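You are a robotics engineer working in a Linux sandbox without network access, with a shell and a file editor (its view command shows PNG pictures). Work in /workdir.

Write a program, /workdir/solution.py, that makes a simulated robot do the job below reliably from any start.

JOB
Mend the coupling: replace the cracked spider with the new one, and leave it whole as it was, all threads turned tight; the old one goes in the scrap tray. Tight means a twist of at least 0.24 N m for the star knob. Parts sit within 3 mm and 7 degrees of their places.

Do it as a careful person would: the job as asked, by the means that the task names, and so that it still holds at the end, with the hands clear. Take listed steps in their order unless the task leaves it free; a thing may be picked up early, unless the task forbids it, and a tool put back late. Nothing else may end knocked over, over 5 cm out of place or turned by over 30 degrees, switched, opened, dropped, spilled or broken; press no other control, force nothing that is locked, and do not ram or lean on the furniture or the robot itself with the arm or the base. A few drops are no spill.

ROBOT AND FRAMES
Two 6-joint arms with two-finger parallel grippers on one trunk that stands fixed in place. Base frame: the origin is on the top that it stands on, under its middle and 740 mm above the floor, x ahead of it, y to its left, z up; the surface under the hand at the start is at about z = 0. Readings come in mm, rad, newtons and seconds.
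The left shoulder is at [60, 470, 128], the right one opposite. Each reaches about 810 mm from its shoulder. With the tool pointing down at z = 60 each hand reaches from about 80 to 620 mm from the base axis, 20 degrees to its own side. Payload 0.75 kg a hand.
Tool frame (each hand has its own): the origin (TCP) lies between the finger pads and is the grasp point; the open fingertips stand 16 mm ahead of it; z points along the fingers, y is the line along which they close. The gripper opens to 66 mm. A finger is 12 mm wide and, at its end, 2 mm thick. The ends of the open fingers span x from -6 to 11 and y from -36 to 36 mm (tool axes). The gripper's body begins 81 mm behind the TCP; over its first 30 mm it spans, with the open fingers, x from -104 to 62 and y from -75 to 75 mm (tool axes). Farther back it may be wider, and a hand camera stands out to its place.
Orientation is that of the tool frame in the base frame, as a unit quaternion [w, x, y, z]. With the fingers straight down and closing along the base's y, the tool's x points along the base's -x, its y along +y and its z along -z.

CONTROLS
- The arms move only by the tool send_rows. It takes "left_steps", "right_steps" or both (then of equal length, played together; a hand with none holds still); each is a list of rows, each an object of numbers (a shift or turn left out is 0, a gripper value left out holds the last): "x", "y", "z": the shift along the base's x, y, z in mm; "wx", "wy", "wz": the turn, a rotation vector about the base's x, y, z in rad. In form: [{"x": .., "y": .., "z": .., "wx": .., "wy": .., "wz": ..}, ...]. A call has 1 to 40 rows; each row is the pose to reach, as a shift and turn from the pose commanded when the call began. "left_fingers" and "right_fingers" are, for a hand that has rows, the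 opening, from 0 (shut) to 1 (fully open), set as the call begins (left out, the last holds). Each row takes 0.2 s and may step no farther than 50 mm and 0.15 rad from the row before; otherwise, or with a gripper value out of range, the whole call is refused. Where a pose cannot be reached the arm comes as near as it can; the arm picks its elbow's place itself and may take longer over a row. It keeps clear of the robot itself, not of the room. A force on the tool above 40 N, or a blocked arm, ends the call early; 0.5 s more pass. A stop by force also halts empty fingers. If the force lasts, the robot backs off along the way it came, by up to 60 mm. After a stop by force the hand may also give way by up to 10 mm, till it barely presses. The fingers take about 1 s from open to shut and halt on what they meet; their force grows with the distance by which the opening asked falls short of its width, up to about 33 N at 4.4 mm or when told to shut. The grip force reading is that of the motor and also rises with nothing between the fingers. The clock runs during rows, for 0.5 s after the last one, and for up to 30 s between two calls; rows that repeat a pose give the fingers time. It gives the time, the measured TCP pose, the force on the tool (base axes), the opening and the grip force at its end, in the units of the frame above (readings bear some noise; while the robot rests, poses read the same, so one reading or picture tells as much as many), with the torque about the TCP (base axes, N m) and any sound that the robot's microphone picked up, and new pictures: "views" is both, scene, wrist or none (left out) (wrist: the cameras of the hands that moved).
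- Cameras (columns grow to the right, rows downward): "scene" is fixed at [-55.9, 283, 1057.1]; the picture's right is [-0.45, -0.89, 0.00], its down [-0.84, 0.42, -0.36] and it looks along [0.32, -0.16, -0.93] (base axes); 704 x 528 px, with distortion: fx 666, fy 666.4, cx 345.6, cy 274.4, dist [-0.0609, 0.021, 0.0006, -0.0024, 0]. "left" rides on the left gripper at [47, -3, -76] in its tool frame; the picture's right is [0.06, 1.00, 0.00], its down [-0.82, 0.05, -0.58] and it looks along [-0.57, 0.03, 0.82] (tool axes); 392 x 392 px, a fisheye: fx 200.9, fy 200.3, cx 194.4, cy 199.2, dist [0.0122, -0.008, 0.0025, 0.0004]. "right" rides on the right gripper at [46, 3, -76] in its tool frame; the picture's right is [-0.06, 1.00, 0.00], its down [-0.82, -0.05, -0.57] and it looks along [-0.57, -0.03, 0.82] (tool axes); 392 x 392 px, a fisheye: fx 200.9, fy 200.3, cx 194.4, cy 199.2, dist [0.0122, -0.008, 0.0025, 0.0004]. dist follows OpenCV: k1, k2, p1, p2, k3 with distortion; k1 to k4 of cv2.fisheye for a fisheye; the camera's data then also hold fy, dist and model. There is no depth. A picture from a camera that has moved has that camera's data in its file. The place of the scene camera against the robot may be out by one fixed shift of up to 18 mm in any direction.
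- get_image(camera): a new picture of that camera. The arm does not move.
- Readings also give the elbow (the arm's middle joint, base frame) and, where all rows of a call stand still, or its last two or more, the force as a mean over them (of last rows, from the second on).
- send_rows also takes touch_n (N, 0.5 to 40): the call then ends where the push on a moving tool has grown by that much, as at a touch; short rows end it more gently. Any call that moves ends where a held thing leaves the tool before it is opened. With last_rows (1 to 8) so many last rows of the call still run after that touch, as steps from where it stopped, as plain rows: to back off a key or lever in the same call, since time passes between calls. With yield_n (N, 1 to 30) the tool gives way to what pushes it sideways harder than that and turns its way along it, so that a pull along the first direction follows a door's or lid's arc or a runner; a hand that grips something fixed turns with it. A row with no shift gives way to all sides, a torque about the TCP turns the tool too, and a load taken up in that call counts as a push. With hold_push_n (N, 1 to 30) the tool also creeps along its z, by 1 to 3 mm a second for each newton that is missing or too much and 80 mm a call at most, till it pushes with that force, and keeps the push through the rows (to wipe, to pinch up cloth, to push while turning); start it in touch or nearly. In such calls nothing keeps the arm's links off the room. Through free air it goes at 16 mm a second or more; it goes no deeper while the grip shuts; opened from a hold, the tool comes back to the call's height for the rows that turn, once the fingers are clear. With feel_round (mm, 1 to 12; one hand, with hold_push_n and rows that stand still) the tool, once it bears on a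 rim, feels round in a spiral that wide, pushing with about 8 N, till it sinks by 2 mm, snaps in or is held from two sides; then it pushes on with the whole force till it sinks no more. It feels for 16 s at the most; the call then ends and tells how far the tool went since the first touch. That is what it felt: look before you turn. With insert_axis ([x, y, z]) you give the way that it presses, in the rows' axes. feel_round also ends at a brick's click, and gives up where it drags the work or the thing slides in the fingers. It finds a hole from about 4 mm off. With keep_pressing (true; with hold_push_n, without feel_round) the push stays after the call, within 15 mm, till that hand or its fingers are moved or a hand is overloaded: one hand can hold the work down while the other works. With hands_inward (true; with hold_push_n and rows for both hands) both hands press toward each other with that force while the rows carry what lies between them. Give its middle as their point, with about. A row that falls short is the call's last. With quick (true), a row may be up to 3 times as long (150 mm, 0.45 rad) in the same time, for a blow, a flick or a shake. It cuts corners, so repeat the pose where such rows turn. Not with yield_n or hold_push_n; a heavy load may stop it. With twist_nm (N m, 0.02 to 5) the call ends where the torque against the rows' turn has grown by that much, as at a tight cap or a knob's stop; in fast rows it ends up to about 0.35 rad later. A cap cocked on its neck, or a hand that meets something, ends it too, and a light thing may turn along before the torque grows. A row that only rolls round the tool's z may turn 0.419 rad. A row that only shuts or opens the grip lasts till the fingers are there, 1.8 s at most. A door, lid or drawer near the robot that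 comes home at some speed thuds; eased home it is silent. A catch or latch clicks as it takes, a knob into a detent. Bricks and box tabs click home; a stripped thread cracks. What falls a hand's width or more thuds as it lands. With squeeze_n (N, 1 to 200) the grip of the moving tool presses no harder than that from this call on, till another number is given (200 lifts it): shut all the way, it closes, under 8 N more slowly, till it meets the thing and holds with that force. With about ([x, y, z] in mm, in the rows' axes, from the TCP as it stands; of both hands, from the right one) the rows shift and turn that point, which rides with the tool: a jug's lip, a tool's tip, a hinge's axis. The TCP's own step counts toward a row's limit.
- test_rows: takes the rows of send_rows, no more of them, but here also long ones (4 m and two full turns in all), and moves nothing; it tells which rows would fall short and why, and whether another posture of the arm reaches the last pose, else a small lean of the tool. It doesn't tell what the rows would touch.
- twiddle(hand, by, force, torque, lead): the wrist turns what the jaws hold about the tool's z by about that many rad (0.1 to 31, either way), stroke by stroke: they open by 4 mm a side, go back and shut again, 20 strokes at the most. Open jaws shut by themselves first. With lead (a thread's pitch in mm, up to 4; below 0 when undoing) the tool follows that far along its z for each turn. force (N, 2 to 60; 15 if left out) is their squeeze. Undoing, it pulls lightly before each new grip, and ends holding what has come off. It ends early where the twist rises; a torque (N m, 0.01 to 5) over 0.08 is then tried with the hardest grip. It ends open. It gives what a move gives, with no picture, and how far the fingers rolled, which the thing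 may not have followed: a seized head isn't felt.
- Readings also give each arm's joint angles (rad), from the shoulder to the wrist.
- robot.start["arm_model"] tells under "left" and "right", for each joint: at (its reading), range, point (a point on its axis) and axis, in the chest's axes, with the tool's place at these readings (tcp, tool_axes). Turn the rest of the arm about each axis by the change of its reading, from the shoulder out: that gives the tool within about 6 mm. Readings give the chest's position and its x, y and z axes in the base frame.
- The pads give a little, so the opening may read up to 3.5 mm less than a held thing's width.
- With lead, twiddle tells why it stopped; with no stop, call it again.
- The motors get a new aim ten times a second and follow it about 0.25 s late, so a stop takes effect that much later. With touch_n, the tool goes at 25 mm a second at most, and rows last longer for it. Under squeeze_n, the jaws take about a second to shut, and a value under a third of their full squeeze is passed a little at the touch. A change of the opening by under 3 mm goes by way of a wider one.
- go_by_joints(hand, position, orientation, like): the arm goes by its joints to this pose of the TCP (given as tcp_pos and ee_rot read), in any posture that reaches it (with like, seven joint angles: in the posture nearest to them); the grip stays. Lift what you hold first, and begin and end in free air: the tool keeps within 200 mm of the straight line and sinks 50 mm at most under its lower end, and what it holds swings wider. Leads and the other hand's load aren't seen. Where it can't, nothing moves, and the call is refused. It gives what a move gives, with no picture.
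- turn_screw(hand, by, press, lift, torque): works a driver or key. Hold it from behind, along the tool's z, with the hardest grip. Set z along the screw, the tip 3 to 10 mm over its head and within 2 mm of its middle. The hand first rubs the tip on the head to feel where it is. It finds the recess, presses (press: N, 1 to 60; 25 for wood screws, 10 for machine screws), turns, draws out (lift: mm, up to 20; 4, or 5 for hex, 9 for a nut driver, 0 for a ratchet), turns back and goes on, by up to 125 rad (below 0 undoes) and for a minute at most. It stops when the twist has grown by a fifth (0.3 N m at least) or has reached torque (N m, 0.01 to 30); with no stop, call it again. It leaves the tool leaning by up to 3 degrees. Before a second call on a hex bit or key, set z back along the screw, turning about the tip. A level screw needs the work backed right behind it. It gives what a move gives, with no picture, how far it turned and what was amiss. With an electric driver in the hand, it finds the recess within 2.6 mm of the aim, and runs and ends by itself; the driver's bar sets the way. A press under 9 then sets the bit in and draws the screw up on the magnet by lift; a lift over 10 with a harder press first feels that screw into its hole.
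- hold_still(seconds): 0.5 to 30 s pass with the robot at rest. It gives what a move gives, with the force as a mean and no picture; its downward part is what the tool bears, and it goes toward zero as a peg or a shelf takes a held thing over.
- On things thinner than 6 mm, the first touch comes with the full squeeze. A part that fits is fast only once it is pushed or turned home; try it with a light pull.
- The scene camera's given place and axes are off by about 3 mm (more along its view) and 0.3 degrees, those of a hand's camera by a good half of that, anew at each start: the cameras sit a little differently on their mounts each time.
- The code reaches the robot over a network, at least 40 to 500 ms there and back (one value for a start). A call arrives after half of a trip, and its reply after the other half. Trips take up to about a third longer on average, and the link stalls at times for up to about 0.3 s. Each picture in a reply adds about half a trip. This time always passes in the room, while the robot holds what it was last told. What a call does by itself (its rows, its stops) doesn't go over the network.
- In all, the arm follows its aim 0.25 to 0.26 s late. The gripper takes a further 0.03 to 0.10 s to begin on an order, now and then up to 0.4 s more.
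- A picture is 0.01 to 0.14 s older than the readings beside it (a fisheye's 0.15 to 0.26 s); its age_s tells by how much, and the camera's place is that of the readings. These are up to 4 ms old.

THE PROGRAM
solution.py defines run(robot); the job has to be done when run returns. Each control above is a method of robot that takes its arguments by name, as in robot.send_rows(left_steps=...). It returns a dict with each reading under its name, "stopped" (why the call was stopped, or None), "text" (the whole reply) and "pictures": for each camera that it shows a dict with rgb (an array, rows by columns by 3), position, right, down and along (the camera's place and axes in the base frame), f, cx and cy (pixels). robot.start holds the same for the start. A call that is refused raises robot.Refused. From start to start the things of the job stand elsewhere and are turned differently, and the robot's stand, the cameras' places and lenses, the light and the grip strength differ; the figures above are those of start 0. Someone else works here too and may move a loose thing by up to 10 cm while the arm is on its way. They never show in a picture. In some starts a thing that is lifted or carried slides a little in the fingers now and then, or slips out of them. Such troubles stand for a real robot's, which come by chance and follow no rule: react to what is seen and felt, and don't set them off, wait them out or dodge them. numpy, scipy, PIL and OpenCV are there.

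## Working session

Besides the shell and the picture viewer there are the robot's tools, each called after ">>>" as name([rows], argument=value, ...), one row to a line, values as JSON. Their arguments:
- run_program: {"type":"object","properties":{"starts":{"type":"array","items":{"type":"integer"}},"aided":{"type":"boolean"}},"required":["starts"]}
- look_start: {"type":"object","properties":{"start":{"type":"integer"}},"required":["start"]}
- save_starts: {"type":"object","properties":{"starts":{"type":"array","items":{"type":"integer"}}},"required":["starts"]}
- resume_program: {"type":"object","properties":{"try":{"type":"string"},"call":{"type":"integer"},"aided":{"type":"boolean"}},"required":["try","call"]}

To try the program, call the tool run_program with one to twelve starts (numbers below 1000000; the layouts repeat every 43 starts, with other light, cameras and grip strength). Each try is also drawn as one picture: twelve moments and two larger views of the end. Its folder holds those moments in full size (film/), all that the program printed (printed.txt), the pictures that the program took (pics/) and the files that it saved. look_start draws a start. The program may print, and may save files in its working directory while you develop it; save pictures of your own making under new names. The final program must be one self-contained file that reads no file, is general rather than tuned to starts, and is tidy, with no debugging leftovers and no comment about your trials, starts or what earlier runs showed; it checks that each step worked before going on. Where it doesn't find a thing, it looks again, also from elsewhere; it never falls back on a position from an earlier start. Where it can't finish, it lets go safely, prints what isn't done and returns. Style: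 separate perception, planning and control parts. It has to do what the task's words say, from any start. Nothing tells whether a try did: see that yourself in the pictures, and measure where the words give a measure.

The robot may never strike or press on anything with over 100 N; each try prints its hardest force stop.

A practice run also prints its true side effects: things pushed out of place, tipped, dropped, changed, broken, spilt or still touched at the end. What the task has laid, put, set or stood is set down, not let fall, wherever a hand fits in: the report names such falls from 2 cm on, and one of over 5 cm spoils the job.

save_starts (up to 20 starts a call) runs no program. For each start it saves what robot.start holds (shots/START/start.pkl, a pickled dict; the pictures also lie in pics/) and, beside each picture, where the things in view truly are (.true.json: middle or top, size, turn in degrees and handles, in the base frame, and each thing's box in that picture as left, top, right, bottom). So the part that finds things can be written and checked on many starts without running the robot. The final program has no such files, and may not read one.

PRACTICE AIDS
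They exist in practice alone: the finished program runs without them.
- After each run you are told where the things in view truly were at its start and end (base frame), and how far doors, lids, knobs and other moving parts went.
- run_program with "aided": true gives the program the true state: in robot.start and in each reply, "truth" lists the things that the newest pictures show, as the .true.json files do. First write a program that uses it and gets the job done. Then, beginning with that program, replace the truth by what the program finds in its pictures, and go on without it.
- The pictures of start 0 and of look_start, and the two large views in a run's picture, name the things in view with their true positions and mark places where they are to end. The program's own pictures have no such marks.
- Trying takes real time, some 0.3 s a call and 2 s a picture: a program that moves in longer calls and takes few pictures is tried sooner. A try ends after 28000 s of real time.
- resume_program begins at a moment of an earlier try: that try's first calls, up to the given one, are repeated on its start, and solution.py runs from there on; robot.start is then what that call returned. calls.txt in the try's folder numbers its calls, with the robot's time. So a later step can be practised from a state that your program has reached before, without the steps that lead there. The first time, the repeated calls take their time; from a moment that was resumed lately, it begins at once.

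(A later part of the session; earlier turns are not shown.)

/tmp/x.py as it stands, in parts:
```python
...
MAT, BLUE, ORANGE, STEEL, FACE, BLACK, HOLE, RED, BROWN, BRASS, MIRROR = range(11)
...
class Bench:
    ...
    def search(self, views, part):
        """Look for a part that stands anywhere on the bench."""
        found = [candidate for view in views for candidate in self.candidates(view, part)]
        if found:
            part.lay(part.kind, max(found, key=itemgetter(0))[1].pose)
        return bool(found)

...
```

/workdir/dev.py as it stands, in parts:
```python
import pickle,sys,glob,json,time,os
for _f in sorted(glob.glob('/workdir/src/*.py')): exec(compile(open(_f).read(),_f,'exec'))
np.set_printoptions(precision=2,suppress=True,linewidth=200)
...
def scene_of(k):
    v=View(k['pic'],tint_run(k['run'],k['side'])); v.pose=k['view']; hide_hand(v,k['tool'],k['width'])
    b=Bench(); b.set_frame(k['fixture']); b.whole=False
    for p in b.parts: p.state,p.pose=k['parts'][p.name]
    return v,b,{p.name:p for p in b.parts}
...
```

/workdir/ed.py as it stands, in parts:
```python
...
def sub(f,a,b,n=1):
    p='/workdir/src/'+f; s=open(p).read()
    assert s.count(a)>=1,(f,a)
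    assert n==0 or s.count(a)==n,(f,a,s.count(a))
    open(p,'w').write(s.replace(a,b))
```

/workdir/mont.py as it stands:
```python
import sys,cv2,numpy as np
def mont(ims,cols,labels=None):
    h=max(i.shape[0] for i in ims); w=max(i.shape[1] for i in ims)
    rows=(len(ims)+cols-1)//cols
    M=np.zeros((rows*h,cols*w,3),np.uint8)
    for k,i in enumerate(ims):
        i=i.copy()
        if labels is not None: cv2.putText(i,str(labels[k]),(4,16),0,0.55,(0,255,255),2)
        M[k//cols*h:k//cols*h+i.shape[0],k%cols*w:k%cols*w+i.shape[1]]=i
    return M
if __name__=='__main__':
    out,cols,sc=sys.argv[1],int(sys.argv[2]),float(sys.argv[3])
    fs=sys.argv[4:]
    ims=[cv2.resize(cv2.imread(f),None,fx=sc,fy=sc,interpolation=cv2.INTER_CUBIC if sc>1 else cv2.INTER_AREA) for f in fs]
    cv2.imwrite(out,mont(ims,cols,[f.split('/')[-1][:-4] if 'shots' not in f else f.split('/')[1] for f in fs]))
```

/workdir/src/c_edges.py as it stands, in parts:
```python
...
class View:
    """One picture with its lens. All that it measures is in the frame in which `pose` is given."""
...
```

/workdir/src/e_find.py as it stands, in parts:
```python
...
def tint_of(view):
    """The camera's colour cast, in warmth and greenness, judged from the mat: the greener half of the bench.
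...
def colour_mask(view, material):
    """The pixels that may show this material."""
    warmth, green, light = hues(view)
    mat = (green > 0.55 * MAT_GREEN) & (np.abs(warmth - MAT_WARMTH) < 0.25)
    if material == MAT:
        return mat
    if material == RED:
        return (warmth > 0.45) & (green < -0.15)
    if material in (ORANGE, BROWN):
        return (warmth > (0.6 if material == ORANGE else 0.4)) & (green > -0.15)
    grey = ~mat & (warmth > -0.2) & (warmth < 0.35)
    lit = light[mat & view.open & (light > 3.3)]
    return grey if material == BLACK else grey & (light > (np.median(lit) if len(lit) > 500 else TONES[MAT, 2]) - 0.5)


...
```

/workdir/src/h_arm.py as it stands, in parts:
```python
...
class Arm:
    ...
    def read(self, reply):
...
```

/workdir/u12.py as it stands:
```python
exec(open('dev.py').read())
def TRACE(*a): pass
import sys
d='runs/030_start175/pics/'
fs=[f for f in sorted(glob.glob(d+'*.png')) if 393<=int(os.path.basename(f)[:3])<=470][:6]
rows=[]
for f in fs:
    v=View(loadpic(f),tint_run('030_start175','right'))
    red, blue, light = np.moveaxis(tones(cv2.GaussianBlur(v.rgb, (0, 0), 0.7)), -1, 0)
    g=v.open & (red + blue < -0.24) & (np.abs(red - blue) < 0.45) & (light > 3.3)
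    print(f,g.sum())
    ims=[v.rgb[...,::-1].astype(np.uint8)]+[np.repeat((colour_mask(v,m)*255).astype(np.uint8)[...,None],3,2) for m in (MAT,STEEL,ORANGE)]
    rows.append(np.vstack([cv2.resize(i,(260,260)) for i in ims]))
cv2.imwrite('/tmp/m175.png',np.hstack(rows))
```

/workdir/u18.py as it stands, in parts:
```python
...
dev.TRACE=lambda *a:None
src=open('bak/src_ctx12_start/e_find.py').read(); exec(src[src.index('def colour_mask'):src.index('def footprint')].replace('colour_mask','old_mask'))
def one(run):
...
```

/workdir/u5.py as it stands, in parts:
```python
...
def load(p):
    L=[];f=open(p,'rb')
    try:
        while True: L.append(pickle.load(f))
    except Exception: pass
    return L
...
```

View /tmp/m175.png

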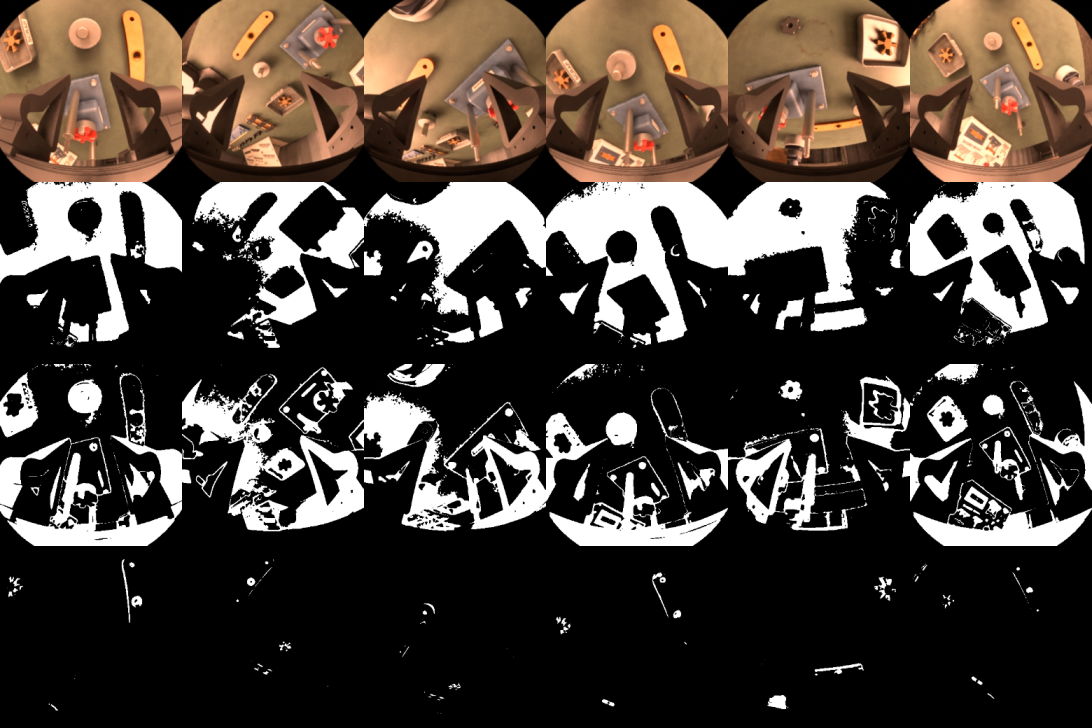

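```bash
cd /workdir && python3 - <<'E'
from ed import sub
sub('e_find.py','''    if material == RED:
        return (warmth > 0.45) & (green < -0.15)
    if material in (ORANGE, BROWN):
        return (warmth > (0.6 if material == ORANGE else 0.4)) & (green > -0.15)
''','''    if material in (RED, ORANGE, BROWN):
        warmth += (view.rgb[..., 0] > 250) * view.tint[0] / 2   # less of the cast shows where the red is clipped
        return (warmth > {RED: 0.45, ORANGE: 0.6, BROWN: 0.4}[material]) & ((green < -0.15) == (material == RED))
''')
E
sed -i 's/(MAT,STEEL,ORANGE)/(ORANGE,RED)/' u12.py && python3 u12.py >/dev/null && python3 - <<'E'
import cv2
im=cv2.imread('/tmp/m175.png'); cv2.imwrite('/tmp/m175.png',cv2.resize(im,None,fx=0.7,fy=0.7,interpolation=cv2.INTER_AREA))
E
mkdir -p /tmp/oldw && cp dev.py u1.py t34.py mont.py /tmp/oldw/ && cd /tmp/oldw && ln -sfn /workdir/runs runs && sed -i "s#/workdir/src/#/workdir/bak/src_ctx12_start/#; s/View(k\['pic'\],tint_run(k\['run'\],k\['side'\]))/View(k['pic'])/" dev.py && python3 u1.py > /tmp/u1_old.txt; cd /workdir; python3 - <<'E'
import re
o=open('/tmp/u1_old.txt').read().strip().split('\n'); n=open('/tmp/u1_new.txt').read().strip().split('\n')
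def grade(l):
    t=re.search(r' n\d (t[\d.]+|none) \| (-?\d+)(?: t(\d+)P?(?: d(\d+),(-?\d+))?)?',l)
    if t[1]=='none': return 'fp' if t[3] else 'tn'
    if not t[3]: return 'miss'
    return 'ok' if abs(float(t[1][1:])-int(t[3]))<15 and int(t[4])<12 else 'bad'
import collections
print(collections.Counter(map(grade,o)),collections.Counter(map(grade,n)))
for a,b in zip(o,n):
    if grade(a)!=grade(b): print(a,'  ->',b.split('|')[1])
E
```

```text
Counter({'ok': 66, 'tn': 41, 'bad': 4, 'miss': 2}) Counter({'ok': 66, 'tn': 41, 'bad': 4, 'miss': 2})
```

View /tmp/m175.png

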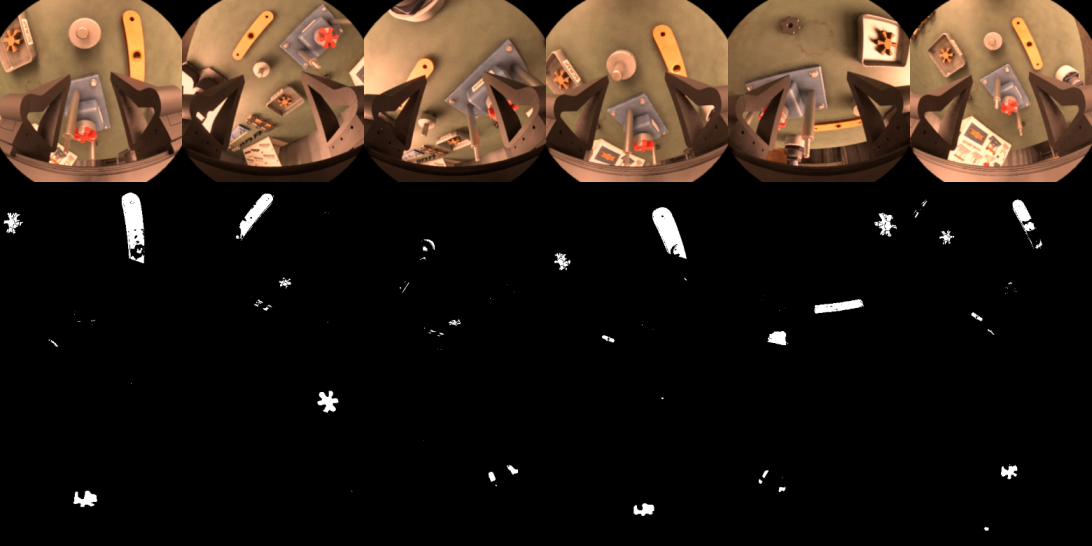

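```bash
cd /workdir && cat build.py; cat exp9.py; sed -n 135,430p src/i_job.py
```

```text
import glob,sys
parts=[open(f).read() for f in sorted(glob.glob('/workdir/src/*.py'))]
if len(sys.argv)>1: parts+= [open('/workdir/devhook.py').read()]+[open(a).read() for a in sys.argv[1:] if a!='-']
open('/workdir/solution.py','w').write(''.join(parts))

RNG=np.random.default_rng(int(time.time()*1e6)%1000003)
MODE=['missing','refused','blind'][int(RNG.integers(3))]
DONE=set()
_fit_over=Repair.fit_over
def fit_over(self,hub,spider):
    if 'once' not in DONE:
        DONE.add('once'); TRACE('EVENT DROP mode',MODE)
        if MODE!='refused':
            self.take_off(spider); spider.pose,spider.state=self.bench.seat(spider),SEATED
    return _fit_over(self,hub,spider)
Repair.fit_over=fit_over
_into=Repair.look_into_seat
def look_into_seat(self,spider):
    if MODE=='blind' and spider is self.bench.new_spider and 'blind' not in DONE:
        DONE.add('blind'); return True
    return _into(self,spider)
Repair.look_into_seat=look_into_seat
_work_in=Worker.work_in
def work_in(self,arm,free,home):
    ok=_work_in(self,arm,free,home)
    if MODE=='refused' and arm.part.name not in DONE and arm.part.kind in (HUB,KNOB):
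        DONE.add(arm.part.name); return False
    return ok
Worker.work_in=work_in
def screw_on(self,knob):
    seat=self.bench.seat(knob); arm=self.nearest_arm(seat[:3,3]+UP*60)
    if knob.state==LOST: self.hunt(knob)
    if knob.state!=SEATED: self.start_on_stud(arm,knob)
Repair.screw_on=screw_on
        for lookouts, arm in itertools.product((LOOKOUTS, MORE_LOOKOUTS), (arm, self.other(arm))):
            yield from (self.look_from(arm, mirrored(arm, *lookout)) for lookout in lookouts)
            self.rest(arm)
            yield from self.overview()

    def inspect(self, part, views=()):
        """Look closely at the place where a part is thought to be, and learn how it lies there, if it does."""
        arm = self.nearest_arm(part.middle)
        looks = plan_looks(self.bench, arm.kinematics, part.middle, slant_offsets(part), self.bench.bodies([part]))
        try:
            close = [self.look_from(arm, tool) for tool in looks]
            views = close if len(close) > 1 else [*close, *views]
            if views and not self.bench.identify(views, part):
                part.state = LOST
        except Mishap:
            part.state = LOST
            raise
        return part.state == LOOSE

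    def find(self, part):
        """Find a part that is not where it was, from as many sides as it takes."""
        TRACE('HUNT', part.name)
        last, views, tried = part.middle, [], []
        at_seat = part.kind is not TRAY and norm(last[:2] - self.bench.seat(part)[:2, 3]) < 30

        def visits(place):
            return sum(norm(place - before) < 35 for before in tried)

        for view in self.sweep(last):
            views.append(view)
            if at_seat and self.bench.search_seat(view, part):
                return
            places = self.bench.strays(views, part, last)
            place = min(places, key=lambda at: (visits(at), norm(at[:2] - last[:2])), default=None)
            if place is not None and visits(place) < 2:
                tried.append(place)
                part.lay(part.standing, upright(place - part.standing.solids[0].centre))
                if self.inspect(part, views[-3:]):
                    return
        raise Failure(f"the {part.name} was not found")

    def hunt(self, part):
        """Find a lost part and, if it has fallen, look after the things that it may have struck."""
        last = part.middle
        self.find(part)
        if last[2] > 45 and part.state == LOOSE:
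            for thing in self.bench.neighbours(part, [last, part.middle], 50):
                if not self.inspect(thing):
                    self.find(thing)

    def sight(self, arm, part, limit=np.inf):
        """Measure a part from where the hand is now. It should lie within `limit` of where it was thought to be."""
        before, fit = part.pose, self.bench.track(self.look(arm), part)
        move = difference(part.pose, before)
        if fit is None and part.state == LOOSE or norm(move[:3]) + part.kind.radius * abs(move[5]) > limit:
            # The turn of the hub's jaws does not show from above, so a hub that has moved needs a closer look.
            if part.state == LOOSE and (fit is None or fit.support < 0.8 or part.standing is HUB):
                part.state = LOST
            raise Mishap(f"the {part.name} is not where it was")

    # ---- moving ----

    def travel(self, arm, goal, opening=None):
        if not self.other(arm).resting:
            self.rest(self.other(arm))
        self.route(arm, goal, opening)

    def route(self, arm, goal, opening=None):
        arm.follow(plan_route(arm.kinematics, Obstacles(self.bench), arm.tool, goal, arm.hull(opening or 0)), opening)
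        if arm.unsure:
            arm.resync()

    def rest(self, arm):
        self.route(arm, mirrored(arm, REST))
        arm.resting = True

    def draw_back(self):
        """After a mishap: take stock of the grip, and raise the working hand out of whatever it is in."""
        for arm in (arm for arm in self.arms if not arm.resting):
            arm.play([arm.command] * 4)
            arm.unsure = True
            with contextlib.suppress(Mishap):
                self.feel_grip(arm)
            if arm.part is None:
                arm.set_fingers(np.clip(arm.width + 16, 46, FULL_OPENING))
            height = Obstacles(self.bench).rise_needed(arm.tool, arm.hull(), 10.0)
            if height > 0:
                arm.rise(min(height + 5, HOVER))

    def nearest_arm(self, position):
        return max(self.arms, key=lambda arm: arm.kinematics.spare_reach(tool_pose(position, 0)))

    # ---- handling ----

    def reach_for(self, arm, part, hold):
        """Bring the open fingers round a part, to the pose `hold` in its frame, following it by eye."""
        kind = part.kind

        def grip(rise=0.0):
            return shifted(squared(part) @ hold, UP * rise)

        self.travel(arm, grip(HOVER), open_for(kind))
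        self.sight(arm, part, 15)
        clear = kind.depth - kind.grip_height + 22
        arm.settle(grip(clear), 0.9)
        self.sight(arm, part, 8)
        free, arm.aim = np.maximum(arm.burden(), 0), grip(clear)
        if arm.sink(grip()[2, 3], free, 6.0, 7.0):
            raise Mishap(f"the fingers came down on something at the {part.name}")
        for _ in range(3):
            self.sight(arm, part, 8)
            miss = difference(grip(), arm.tool)
            TRACE('at grip', miss[:3], miss[3:] / DEG)
            if norm(miss[:2]) < 1.0 and abs(miss[2]) < 2.0:
                break
            arm.settle(grip(), 0.7)

    def clasp(self, arm, part):
        grip = inverse(arm.tool) @ part.pose
        arm.play([arm.command] * 5, 0)
        TRACE('clasp', part.name, arm.width, arm.force)
        if abs(arm.width - part.kind.grip_width) > 4:
            part.state = LOST
            raise Mishap(f"the fingers did not close rightly on the {part.name}")
        grip[1, 3] -= apply(grip, part.solids[0].centre)[1]
        arm.grip = grip

    def lift(self, arm, part, height):
        arm.part, part.state = part, HELD
        arm.rise(height, 3.0)
        TRACE('lifted', part.name, difference(arm.tool, arm.aim)[:3], arm.force)
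        self.look(arm, fresh_grip=True)

    def pick_up(self, arm, part, hold):
        height = part.kind.entry + 10 if part.state == SEATED else 20
        self.reach_for(arm, part, hold)
        self.clasp(arm, part)
        self.lift(arm, part, height)

    def let_go(self, arm, part, state):
        """Open the fingers, draw them off the part, and look at it."""
        arm.ease()
        part.pose, part.state, arm.part = arm.tool @ arm.grip, state, None
        arm.play([arm.command] * 3, min(part.kind.grip_width + 15, FULL_OPENING))
        arm.rise(HOVER)

    def lower(self, arm, place):
        """Stand the held part at the place below it, and see that it stands there."""
        part = arm.part
        arm.settle(shifted(place @ inverse(arm.grip), UP * 7), 2.5, 2)
        if not arm.sink(arm.aim[2, 3] - 18, arm.burden(), 3.0) or (arm.tool @ arm.grip)[2, 3] > place[2, 3] + 9:
            raise Mishap(f"the {part.name} did not come to rest where it should")
        self.let_go(arm, part, LOST if part.kind.fallen else LOOSE)
        if part.state == LOOSE:
            part.pose = levelled(part.pose, place[2, 3])
            self.sight(arm, part)

    def park(self, arm, taker=None, square=()):
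        """Set the held part down on the bench, as upright as the grip allows, where it can be picked up again:
        by the hand `taker` in one of the `square` grips, if those are given."""
        part = arm.part
        taker = arm if taker is None or part.kind.fallen else taker
        for kind, rest in rests_for(part, inverse(arm.grip), part.kind):
            wanted = raising_grips(part, kind) if kind.fallen else square
            place = plan_spot(self.bench, part, arm.grip, kind, rest,
                              arm.kinematics, taker.kinematics, self.other(arm).kinematics, wanted)
            if place is not None:
                break
        else:
            raise Failure(f"there is no free place for the {part.name}")
        self.travel(arm, shifted(place @ inverse(arm.grip), UP * HOVER))
        odd = self.bench.unexpected(self.look(arm), kind, place)
        if len(odd):
            self.bench.ground.block(odd)
            raise Mishap(f"the place for the {part.name} is not free")
        self.lower(arm, place)

    def choose_grip(self, arm, part, square, rounds):
        """The hand and the grip with which to pick up a loose part, or None. A grip that only serves to move it
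        is liked less with each round than one that raises it or, for this arm, than one of the `square` grips."""
        if part.kind.fallen:
            ways = [(hand, raising_grips(part, part.kind), 0.0) for hand in self.arms]
        else:
            ways = [(arm, square, 0.0)]
        ways += [(hand, all_grips(part.kind), rounds * (4.5 if part.kind.fallen else 2.5)) for hand in self.arms]
        plans = []
        for hand, holds, extra in ways:
            cost, hold = plan_grip(self.bench, hand.kinematics, part, holds)
            plans.append((cost + extra, hand, hold))
        TRACE('fetch', part.name, [round(float(m[0]), 2) for m in plans])
        cost, *choice = min(plans, key=itemgetter(0))
        return choice if np.isfinite(cost) else None

    def fetch(self, arm, part, yaws):
        """Get a loose part into this hand, squarely and at one of these yaws. If it has fallen over, or lies too far
        off or too near to something for that, either hand first moves it, or its neighbour, to lie better."""
        square = [grip_on(part.standing, yaw) for yaw in yaws]
        for rounds in range(1, 11):
            if part.state == LOST:
                self.hunt(part)
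            if part.state != HELD:
                choice = self.choose_grip(arm, part, square, rounds)
                if choice is None:
                    self.make_room(part)
                    continue
                hand, hold = choice
                TRACE('hold', hand.side, tool_yaw(squared(part) @ hold) / DEG, 180 - tilt_of(squared(part) @ hold) / DEG, hold[:3, 3])
                part.reached_at.append(squared(part) @ hold)
                self.pick_up(hand, part, hold)
            upright_in_hand = arm.part is part and not part.kind.fallen
            if upright_in_hand and any(alike(inverse(arm.grip), hold, 20, 10 * DEG) for hold in square):
                return
            self.park(self.holder(part), arm, square)
        raise Failure(f"the {part.name} could not be brought within reach")

    def make_room(self, part):
        """Lift a neighbour away from a part that no hand can grip or, failing that, shove one of them aside."""
        neighbours = self.bench.neighbours(part, [part.middle], 25)
        for thing in neighbours:
            arm = self.nearest_arm(thing.middle)
            if self.choose_grip(arm, thing, all_grips(thing.standing), 1):
                self.fetch(arm, thing, thing.standing.grip_yaws)
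                return self.park(arm)
        for thing in (*neighbours, part):
            arm = self.nearest_arm(thing.middle)
            cost, start, stroke = plan_shove(self.bench, arm.kinematics, thing)
            TRACE('shove', thing.name, cost, start[:3, 3], stroke)
            if np.isfinite(cost):
                return self.shove(arm, thing, start, stroke)
        raise Failure(f"neither hand can get at the {part.name}")

    def shove(self, arm, part, start, stroke):
        self.travel(arm, shifted(start, UP * HOVER), 0)
        arm.settle(shifted(start, UP * HOVER), 1.5, 3)
        if arm.sink(start[2, 3], np.maximum(arm.burden(), 0), 6.0, 7.0):
            raise Mishap(f"the fingers came down on something beside the {part.name}")
        arm.glide(stroke, 4.0, touch_n=20, may_stop=True)
        arm.ease(-unit(stroke) * 6)
        arm.rise(HOVER)
        part.pose, part.state = shifted(part.pose, unit(stroke) * SHOVE), LOST
        self.hunt(part)

    def put_in(self, arm, seat, yaw):
        """Offer the held part to its seat. If it will not go in, set it down, to be looked at and gripped anew."""
        part = arm.part
        if self.work_in(arm, self.line_up(arm, seat, yaw), seat[:3, 3] + UP * part.kind.thread):
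            return
        self.draw_back()
        arm.rise(15, 3.0)
        self.look(arm)
        self.park(arm)
        part.state = LOST
        raise Mishap(f"the {part.name} did not go home")

    def line_up(self, arm, seat, yaw):
        """Bring the held part just over its seat, the tool turned near to `yaw`. Returns the arm's burden there."""
        kind = arm.part.kind

        def goal(rise):
            extra = wrap(tool_yaw(seat @ inverse(arm.grip)) - yaw)
            return shifted(seat @ spun(wrap(extra, kind.symmetry) - extra) @ inverse(arm.grip), UP * rise)

        self.travel(arm, goal(kind.entry + 28))
        self.look(arm)
        arm.settle(goal(kind.entry + 16), 2.0, 2)   # learns the loaded arm's sag while the part cannot touch
        for _ in range(4):
            arm.settle(goal(kind.entry + 4), 0.45, 6)
            self.look(arm)
            free, arm.aim = arm.burden(), goal(kind.entry + 4)
            arm.glide(-UP * 3, 1.6)
            miss = difference(arm.aim, arm.tool)
            TRACE('over seat', miss[:3], miss[3:] / DEG)
            if norm(miss[:2]) < 0.9 and norm(miss[3:]) < 0.9 * DEG:
                break
        if norm(miss[:2]) > 3.0 or norm(miss[3:]) > 3.5 * DEG:
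            raise Mishap(f"the {arm.part.name} could not be lined up with its seat")
        return free

    def work_in(self, arm, free, home):
        """Lower the held part till its foot is at `home`. Where it catches, rock it, and then feel round.
        Returns whether it went in. A hand that ends too deep, or off to a side, has only swung it in the fingers."""
        def gap():
            TRACE('offered', arm.part.name, (arm.tool @ arm.grip)[2, 3] - home[2], rocked / DEG, arm.twist - twist)
            return (arm.tool @ arm.grip)[:3, 3] - home

        twist, rocked, play = arm.twist, 0.0, arm.part.kind.play
        lowest = arm.aim[2, 3] - arm.part.kind.entry - 11
        for angle in np.multiply(ROCKING, play) if play else [0.0]:
            if angle != rocked and np.sign(rocked - angle) * (arm.twist - twist) < 0.4:
                arm.roll(angle - rocked, 0.03)
                rocked = angle
            arm.sink(lowest, free)
            if gap()[2] < 2.5:
                return True
        arm.feel_round(3)
        miss = gap()
```

```bash
cd /workdir && cat src/j_steps.py; sed -n 85,198p src/h_arm.py
```

```text
# ======================================================================================
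# Control, part 3: the steps of the repair. Each can be tried again, and then goes on with what is left of it.
# ======================================================================================

STROKE = 300 * DEG    # five lobes of a knob
SNUG, TIGHT = 0.2, 0.5
OUT_OF_THE_WAY = 85.0   # things lower than this are clear of a hand that works at the coupling


class Repair(Worker):
    def steps(self):
        bench = self.bench
        yield "find the parts", self.survey
        for part in (*bench.knobs, bench.bridge, bench.hub):
            yield f"take off the {part.name}", partial(self.take_off, part)
        yield "put the cracked spider in the scrap tray", partial(self.scrap, bench.old_spider)
        yield "fit the new spider", partial(self.fit, bench.new_spider)
        yield "fit the upper hub", partial(self.fit_over, bench.hub, bench.new_spider)
        yield "fit the bridge", partial(self.fit, bench.bridge)
        for knob in bench.knobs:
            yield f"screw the {knob.name} tight", partial(self.screw_on, knob)
        yield "move the hands clear", self.stand_clear

    def at_axis(self):
        """The arm for all work at the coupling's axis, and the yaw at which its fingers keep away from the posts."""
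        fixture = self.bench.fixture.pose
        arm = self.nearest_arm(self.bench.seat(self.bench.bridge)[:3, 3])
        azimuth = arm.kinematics.azimuth(fixture[:3, 3])
        return arm, azimuth + wrap(yaw_of(fixture) - azimuth, np.pi)

    def look_into_seat(self, spider):
        """Measure a spider in the open coupling, where it may sit askew. Returns whether it is there."""
        (arm, yaw), seat = self.at_axis(), self.bench.seat(spider)
        view = self.look_from(arm, tool_pose(seat[:3, 3] + UP * 90, yaw))
        fit = self.bench.match(view, spider, seat, [1.5, 1.5, 5, 0.15, 0.15, 0.1], 6)
        if fit:
            spider.seen_at(fit.pose)
        return fit is not None

    # ---- taking apart ----

    def reach_for_knob(self, arm, knob, sense):
        """Get round the knob with as much of the wrist's turn ahead, in this sense, as its lobes allow."""
        back = arm.kinematics.azimuth(knob.position) - sense * (ROLL_LIMIT - 32 * DEG) - yaw_of(knob.pose)
        self.reach_for(arm, knob, grip_on(KNOB, back - wrap(back, KNOB.symmetry)))
        self.clasp(arm, knob)

    def turn_knob(self, arm, knob, sense, step=ROW_ROLL, push=0.5, **options):
        """One stroke, to the end of the wrist's turn."""
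        before = arm.joints[-1]
        arm.ease(UP * sense * push)
        arm.roll(sense * STROKE / 2 - arm.kinematics.roll(arm.tool), step, **options)
        travel = sense * PITCH * abs(arm.joints[-1] - before) / (2 * np.pi)
        knob.pose = upright(knob.position + UP * travel, tool_yaw(arm.tool))
        TRACE('stroke', knob.position[2], arm.tool[:3, 3], arm.twist, arm.force, arm.joints[-1])

    def grip_anew(self, arm, knob, sense):
        arm.roll(-sense * STROKE, opening=KNOB.grip_width + 15, wait=2)
        goal = upright(knob.position, tool_yaw(arm.tool)) @ grip_on(KNOB)
        miss = difference(goal, arm.tool)
        TRACE('back', miss[:3])
        if 1.5 < max(norm(miss[:2]), 0.6 * abs(miss[2])) < 10:
            arm.settle(goal, 1.2, 3)
        if norm(difference(goal, arm.tool)[:3]) > 4.5:
            raise Mishap(f"the hand has strayed from the {knob.name}")
        self.clasp(arm, knob)

    def unscrew(self, arm, knob):
        self.reach_for_knob(arm, knob, 1)
        for _ in range(14):
            self.turn_knob(arm, knob, 1)
            if knob.position[2] > KNOB.seat_height + KNOB.thread + 0.5:
                height = arm.tool[2, 3]
                arm.rise(7, 3.5)
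                TRACE('pull', arm.tool[2, 3] - height, arm.force)
                if arm.tool[2, 3] > height + 3:
                    return self.lift(arm, knob, 14)
                arm.ease()
            self.grip_anew(arm, knob, 1)
        raise Failure(f"the {knob.name} does not come off")

    def lift_out(self, part):
        arm, yaw = self.at_axis()
        self.pick_up(arm, part, grip_on(part.kind, yaw - yaw_of(self.bench.fixture.pose)))

    def take_off(self, part):
        """Get the part off the fixture and onto the bench, where it is not in the hands' way."""
        while part.state != LOOSE or part.corners()[:, 2].max() > OUT_OF_THE_WAY:
            if part.state == LOST:
                self.hunt(part)
            elif part.state == HELD:
                self.park(self.holder(part))
            elif part.state == LOOSE:
                self.fetch(self.nearest_arm(part.middle), part, part.standing.grip_yaws)
            elif part.kind is KNOB:
                self.unscrew(self.nearest_arm(part.position + UP * 60), part)
            else:
                self.lift_out(part)

    def scrap(self, part):
        tray = self.bench.tray
        if part.state == LOST:
            self.hunt(part)
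        if part.state == SEATED:
            self.look_into_seat(part)
            self.lift_out(part)
        if tray.state == LOST:
            self.hunt(tray)
        arm = self.holder(part)
        if arm is None or plan_drop(self.bench, part, arm.grip, arm.kinematics) is None:
            arm = self.nearest_arm(tray.position)
            self.fetch(arm, part, part.kind.grip_yaws)
        for rise, limit in ((2 * HOVER, 25), (HOVER, 6)):
            place = plan_drop(self.bench, part, arm.grip, arm.kinematics)
            if place is None:
                raise Failure("the scrap tray is out of reach")
            self.travel(arm, shifted(place @ inverse(arm.grip), UP * rise))
            self.sight(arm, tray, limit)
        self.lower(arm, place)
        if np.any(np.abs(apply(inverse(tray.pose), part.position)[:2]) > (40, 25)):
            raise Mishap(f"the {part.name} does not lie in the tray")

    # ---- putting together ----

    def fit(self, part):
        (arm, yaw), seat = self.at_axis(), self.bench.seat(part)
        self.fetch(arm, part, yaw - yaw_of(seat) + np.arange(0, 2 * np.pi - 0.1, part.standing.symmetry))
        self.put_in(arm, seat, yaw)
        self.let_go(arm, part, SEATED)
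        self.check_seat(arm, part, 3.0)

    def fit_over(self, hub, spider):
        """Fit the hub on the spider. A hub that had to be taken back may have put it askew, or drawn it along."""
        self.take_off(hub)
        if spider.state == SEATED and not self.look_into_seat(spider):
            self.uncover(hub, spider)
        if spider.state != SEATED or norm(spider.position - self.bench.seat(spider)[:3, 3]) > 3.0:
            self.fit(spider)
        self.fit(hub)
        if not self.bench.shows(self.look(self.at_axis()[0]), spider):
            raise Mishap(f"the {spider.name} does not show under the {hub.name}")

    def uncover(self, hub, spider):
        """Move the hub to another place, since the missing spider may lie between its jaws."""
        arm = self.nearest_arm(hub.middle)
        self.fetch(arm, hub, hub.standing.grip_yaws)
        spider.lay(spider.standing, levelled(hub.pose, 0))
        self.park(arm)
        spider.state = LOST

    def check_seat(self, arm, part, tolerance):
        """See that the part has stayed in its seat."""
        seat = self.bench.seat(part)
        for _ in range(3):
            part.pose = upright(seat[:3, 3], yaw_of(part.pose if part.kind is KNOB else seat))
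            if self.bench.track(self.look(arm), part):
                TRACE('seated', part.name, part.position - seat[:3, 3])
                if norm(part.position - seat[:3, 3]) < tolerance:
                    return
            arm.roll(-np.sign(arm.kinematics.roll(arm.tool)) * 25 * DEG)
        part.state = LOST
        raise Mishap(f"the {part.name} does not sit rightly")

    def screw_on(self, knob):
        seat = self.bench.seat(knob)
        arm = self.nearest_arm(seat[:3, 3] + UP * 60)
        if knob.state == LOST:
            self.hunt(knob)
        if knob.state != SEATED:
            self.start_on_stud(arm, knob)
        for _ in range(6):
            self.reach_for_knob(arm, knob, -1)
            if self.tighten(arm, knob):
                break
            self.run_down(arm, knob)
        else:
            raise Mishap(f"the {knob.name} does not get tight")
        self.leave_knob(arm)
        if knob.position[2] > seat[2, 3] + 4:
            self.unscrew(arm, knob)
            raise Mishap(f"the {knob.name} bound before it was down")
        self.check_seat(arm, knob, 5.0)

    def start_on_stud(self, arm, knob):
        """Set the knob on its stud, give it a first turn under a light push, and leave it."""
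        start = self.bench.seat(knob)[:3, 3] + UP * KNOB.thread
        self.bench.landmarks = [self.bench.bridge, self.bench.hub]
        self.fetch(arm, knob, KNOB.grip_yaws)
        yaw = arm.kinematics.azimuth(start) + STROKE / 2
        self.put_in(arm, upright(start - UP * KNOB.thread, yaw - tool_yaw(inverse(arm.grip))), yaw)
        knob.pose = upright(start)
        self.turn_knob(arm, knob, -1, push=2.5, twist_nm=SNUG, may_stop=True)
        miss = (arm.tool @ arm.grip)[:3, 3] - start
        if miss[2] > 3 or norm(miss[:2]) > 7:
            raise Mishap(f"the {knob.name} has not stayed on its stud")
        knob.state, arm.part = SEATED, None
        self.leave_knob(arm)

    def run_down(self, arm, knob):
        """Turn the knob on till its twist rises, or the hand must be placed anew, and leave it."""
        for _ in range(12):
            self.turn_knob(arm, knob, -1, 0.25, twist_nm=SNUG, may_stop=True)
            if arm.unsure:
                break
            self.grip_anew(arm, knob, -1)
        self.leave_knob(arm)

    def tighten(self, arm, knob):
        """Turn on in small steps till the twist is reached. False if the knob still runs freely."""
        arm.ease()
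        twists = [0.0]
        while np.mean(twists[-2:]) < TIGHT and len(twists) < (40 if twists[-1] > SNUG else 12):
            arm.roll(-0.035)
            twists.append(arm.twist)
        TRACE('tight', np.array(twists), arm.width, knob.position[2], arm.tool[2, 3], arm.force)
        arm.roll(0.05)
        knob.pose = upright(knob.position, tool_yaw(arm.tool))
        return np.mean(twists[-2:]) >= TIGHT

    def leave_knob(self, arm):
        arm.play([arm.command] * 3, KNOB.grip_width + 15)
        arm.rise(HOVER)

    def stand_clear(self):
        for arm in sorted(self.arms, key=lambda arm: arm.resting):
            if not arm.resting:
                self.rest(arm)

    def give_up(self):
        """Set down whatever is held, and draw the hands away."""
        for arm in self.arms:
                attempt(self, lambda: arm.part and self.park(arm), 3)
            self.draw_back()
            attempt(self, self.stand_clear, 2)


def attempt(repair, step, tries=8):
    for left in reversed(range(tries)):
        try:
            return step()
        except Mishap as mishap:
            TRACE('MISHAP', mishap)
            if not left:
                raise
            with contextlib.suppress(Mishap):
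                repair.draw_back()


def run(robot):
    repair = Repair(robot)
    steps = list(repair.steps())
    for done, (name, step) in enumerate(steps):
        TRACE('STEP', name, repair.arms[0].reply['clock'], repair.arms[1].reply['clock'])
        try:
            attempt(repair, step)
        except Exception as failure:
            TRACE('FAILED', failure, '' if isinstance(failure, Failure) else traceback.format_exc())
            repair.give_up()
            print(f"Stopped, as {failure}. Not done: {'; '.join(name for name, _ in steps[done:])}.")
            return
    print("The coupling is mended.")
            chunk = [self.kinematics.within_reach(T) for T in poses[first:first + 40]]
            rows = [dict(zip(ROW_KEYS, map(float, difference(T, self.command)))) for T in chunk]
            self.call(self.robot.send_rows, **{self.side + "_steps": rows}, **options)
            self.command = chunk[-1]
            stopped = self.reply["stopped"] or next((key for key in self.reply if "out of reach" in key), None)
            if stopped:
                self.lose_command()
                if not may_stop:
                    raise Mishap(f"the {self.side} arm was stopped: {stopped}")
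                return stopped
        return None

    def lose_command(self):
        """The robot has changed its command by itself, to about the one that holds the tool where it is."""
        self.command, self.aim, self.unsure = self.command_for(self.joints), self.tool, True

    def resync(self):
        """Make sure of the commanded pose by giving it outright. Only in free air."""
        x, y, z, w = map(float, Rotation.from_matrix(self.command[:3, :3]).as_quat())
        self.call(self.robot.go_by_joints, hand=self.side, position=self.command[:3, 3].tolist(),
                  orientation=[w, x, y, z], like=list(self.reply[self.side + "_joint angles"]))
        self.unsure = False

    def joints_for(self, goal):
        """The joint readings at which the tool is truly at goal."""
        joints = self.kinematics.solve(goal, self.joints)
        return self.kinematics.solve(nudged(goal, -self.calibration.predict(joints)[0]), joints)

    def command_for(self, joints):
        return self.kinematics.forward(joints + self.trim + DROOP * self.kinematics.forward(joints)[1][2])[0]

    def follow(self, path, opening=None):
        """Go along true poses through free air."""
        if norm(difference(path[-1], self.aim)[:2]) > 60:
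            self.trim, self.trimmings = np.zeros(6), 0
        first = difference(self.command, self.tool)
        last = difference(self.command_for(self.joints_for(path[-1])), path[-1])
        rows = [self.command]
        for share, T in zip(np.linspace(0, 1, len(path) + 1)[1:], path):
            rows += line(rows[-1], nudged(T, first * (1 - share) + last * share))
        self.aim, self.lag = path[-1], np.zeros(6)
        self.play(rows[1:], opening)

    def settle(self, goal, tolerance=0.5, tries=4, rise=7.0):
        """Come down on goal from a little above. Each joint arrives from the side from which a further
        descent will drive it, so its friction always lags alike and can be aimed off."""
        joints = self.joints_for(goal)
        J = self.kinematics.forward(joints)[1]
        sinking = np.linalg.solve(J, [0, 0, -1, 0, 0, 0])
        sense = np.where(np.abs(sinking) > 2e-4, np.sign(sinking), 1.0)
        sense[3] = -sense[0] * np.sign(J[:3, 0] @ J[:3, 3])
        run_up = sense * np.maximum(np.abs(sinking) * rise, 2.4 * FRICTION)
        self.aim, self.lag, self.trimmings = goal, sense * FRICTION, min(self.trimmings, 1)
        for _ in range(tries):
            rows = [self.command_for(joints + self.lag - run_up * share) for share in (1, 1, 0.55, 0.25, 0.08, 0, 0)]
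            self.play(line(self.command, rows[0], 12.0) + rows[1:])
            miss = difference(goal, self.tool)
            TRACE('settle', miss[:3], miss[3:] / DEG, self.trim * 1000, self.force)
            if miss[2] < -5 and self.force[2] > 15 or norm(miss[:2]) > 9:
                raise Mishap(f"the {self.side} hand has run into something")
            self.trimmings += 1
            self.trim = np.clip(self.trim + np.linalg.solve(J, miss) * max(0.9 / self.trimmings, 0.3), -0.035, 0.035)
            if (norm(miss[:2]) < tolerance and abs(miss[2]) < 1.5 + tolerance
                    and norm(miss[3:]) < (0.4 + 0.5 * tolerance) * DEG):
                return True
        return False

    def glide(self, shift, step=3.0, **options):
        """Shift the aim along a straight line, leading each joint by its friction."""
        goal = shifted(self.aim, shift)
        way = [self.joints_for(T) for T in (self.aim, *line(self.aim, goal, step))]
        moves = way[-1] - way[0]
        self.lag = np.where(np.abs(moves) > 2e-4 * norm(np.array(shift)), np.sign(moves) * FRICTION, self.lag)
        rows = [self.command_for(joints + self.lag) for joints in way]
        self.aim = goal
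        return self.play(line(self.command, rows[0]) + rows[1:], **options)

    def burden(self):
        """How hard the tool bears on something: the mm by which it is held up, and the force in like terms."""
        return np.array([self.tool[2, 3] - self.aim[2, 3], self.force[2] / 3])

    def sink(self, lowest, free, push=4.0, step=3.0):
        """Go straight down, at most till the aim is at `lowest`.
        Returns whether the burden grew by `push` over `free`."""
        while np.max(self.burden() - free) < push:
            if self.aim[2, 3] < lowest + 0.1:
                return False
            self.glide(-UP * min(step, self.aim[2, 3] - lowest), step / 2 + 0.1)
            TRACE('  sink', self.tool[:3, 3], difference(self.tool, self.aim)[:3], self.force)
        return True

    def feel_round(self, width):
        """Search for the hole round the place at which the held part bears, and push the part into it."""
        self.play([self.command] * 3, may_stop=True, hold_push_n=6, feel_round=width)
        self.lose_command()

    def ease(self, shift=(0, 0, 0)):
        """Stop driving the joints: command the pose that the tool is in, or one just beside it."""
        self.aim, self.lag = shifted(self.tool, shift), np.zeros(6)
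        self.play(line(self.command, self.command_for(self.joints_for(self.aim))))

    def rise(self, height, step=6.0):
        """Go straight up from where the tool is, as far as the arm reaches."""
        self.aim = self.tool
        within = [h for h in np.linspace(1, height, 12) if self.kinematics.spare_reach(self.aim, h) > 2]
        self.glide(UP * max(within, default=1.0), step)

    def set_fingers(self, opening):
        self.play([self.command] * 2, opening)

    def roll(self, angle, step=ROW_ROLL, opening=None, wait=0, **options):
        """Turn the wrist alone, anticlockwise seen from above, after `wait` rows for the fingers."""
        count = max(1, int(np.ceil(abs(angle) / step)))
        shares = [0] * wait + [(k + 1) / count for k in range(count)]
```

```bash
cd /workdir && cat devhook.py
```

```text
import pickle,time,traceback
np.set_printoptions(precision=2,suppress=True,linewidth=200)
OUT=open('trace.txt','w',buffering=1)
def TRACE(*a): print(f'[{len(LOG)}]',*[round(float(x),2) if isinstance(x,(float,np.floating)) else x for x in a],file=OUT)
LOG=[]; SEEN=set()
def slim(r):
    r=dict(r); r['pictures']={c:dict(p,rgb=cv2.imencode('.png',p['rgb'])[1]) for c,p in (r.get('pictures') or {}).items()}; r['text']=r['text'][:900]; return r
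class Spy:
    def __init__(s,robot): s.r=robot; s.start=robot.start; s.Refused=robot.Refused; s.f=open('log.pkl','wb'); pickle.dump(robot.start,s.f); s.truth(robot.start)
    def truth(s,r):
        for t in r.get('truth') or []:
            if 'centre' in t and any(w in t['name'] for w in('spider','hub','bridge','knob','tray','leaflet')):
                k=(t['name'],tuple(t['centre']),t['yaw'],t['tilt'])
                if k not in SEEN: SEEN.add(k); TRACE('   TRUTH',*k,t['foot_top_z'])
    def __getattr__(s,n):
        def call(**k):
            r=getattr(s.r,n)(**k); LOG.append(n); pickle.dump((n,k,slim(r)),s.f); s.f.flush()
            extra=[l for l in r['text'].split('\n') if not l.startswith(('left_','right_','chest','left j','right j','clock','stops so far','truth'))]
            if r.get('stopped') or any(w in r['text'] for w in('sound','heard','thud','crack:','click')):
                TRACE('EVENT',n,r.get('clock'),r.get('left_tcp_pos'),r.get('right_tcp_pos'),' | '.join(extra)[:260])
            s.truth(r)
            return r
        return call
_look=Worker.look; LOOKS=open('looks.pkl','wb')
def look(self,arm,*a,**k):
    v=_look(self,arm,*a,**k); b=self.bench
    pickle.dump(dict(call=len(LOG),side=arm.side,view=v.pose,tool=arm.tool,width=arm.width,joints=arm.joints,reading=arm.reading,held=arm.part.name if arm.part else None,grip=arm.grip,fixture=b.fixture.pose,parts={p.name:(p.state,p.pose) for p in b.parts},ground=b.ground.height.astype(np.uint16) if len(LOG)%10==0 else None),LOOKS); LOOKS.flush()
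    return v
Worker.look=look
_run=run
def run(robot):
    try: _run(Spy(robot))
    except Exception:
        TRACE('FAILED',traceback.format_exc()); print(traceback.format_exc()[-150:])
    TRACE('CPU',time.process_time())
```

```bash
cd /workdir && cat > exp10.py <<'E'

class Cast:
    def __init__(s,robot):
        s.r=robot; s.Refused=robot.Refused
        t=tint_of(View(robot.start['pictures']['right']))
        first=not __import__('os').path.exists('/workdir/.cast_flag') if False else None
        k=int(round(robot.start['left_tcp_pos'][0]*10))%2
        s.gain=np.ones(3) if abs(t[0])>0.3 else np.array([[1.42,1,0.78],[0.72,1,1.3]][k])
        TRACE('EVENT CAST',s.gain); s.start=s.fix(robot.start)
    def fix(s,r):
        r=dict(r); r['pictures']={c:dict(p,rgb=np.clip(p['rgb']*s.gain,0,255).astype(np.uint8)) for c,p in (r.get('pictures') or {}).items()}; return r
    def __getattr__(s,n):
        return lambda **k: s.fix(getattr(s.r,n)(**k))
_run2=run
def run(robot): _run2(Cast(robot))
E
python3 - <<'E'
import pickle,glob
for d in sorted(glob.glob('/workdir/runs/024_*/log.pkl')):
    s=pickle.load(open(d,'rb')); print(d.split('/')[3],int(round(s['left_tcp_pos'][0]*10))%2,end='; ')
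E
python3 build.py exp10.py; cat ev.sh
```

```text
024_start100 1; 024_start86 1; 024_start87 1; 024_start90 0; 024_start91 1; 024_start92 1; 024_start93 0; 024_start94 0; 024_start95 0; 024_start97 0; 024_start98 0; 024_start99 1; #!/bin/bash
# ev.sh run start... : one line of events per start
r=$1; shift
for s in "$@"; do echo "== $s: $(grep -E "EVENT DROP|MISHAP|lies|FAILED|CPU|thud" runs/${r}_start$s/trace.txt | sed -E 's/EVENT DROP/DROP/; /injected/d; s/upper //; s/star //; s/MISHAP the/!/; s/\.[0-9]+//g; s/lies ([a-z ]+) \[.*rest/\1@/; s/EVENT send_rows.*thud.*/thud/; s/ +/ /g; s/\[([0-9]+)\] /\1:/' | tr '\n' ';' | cut -c1-${W:-700})"; done
```

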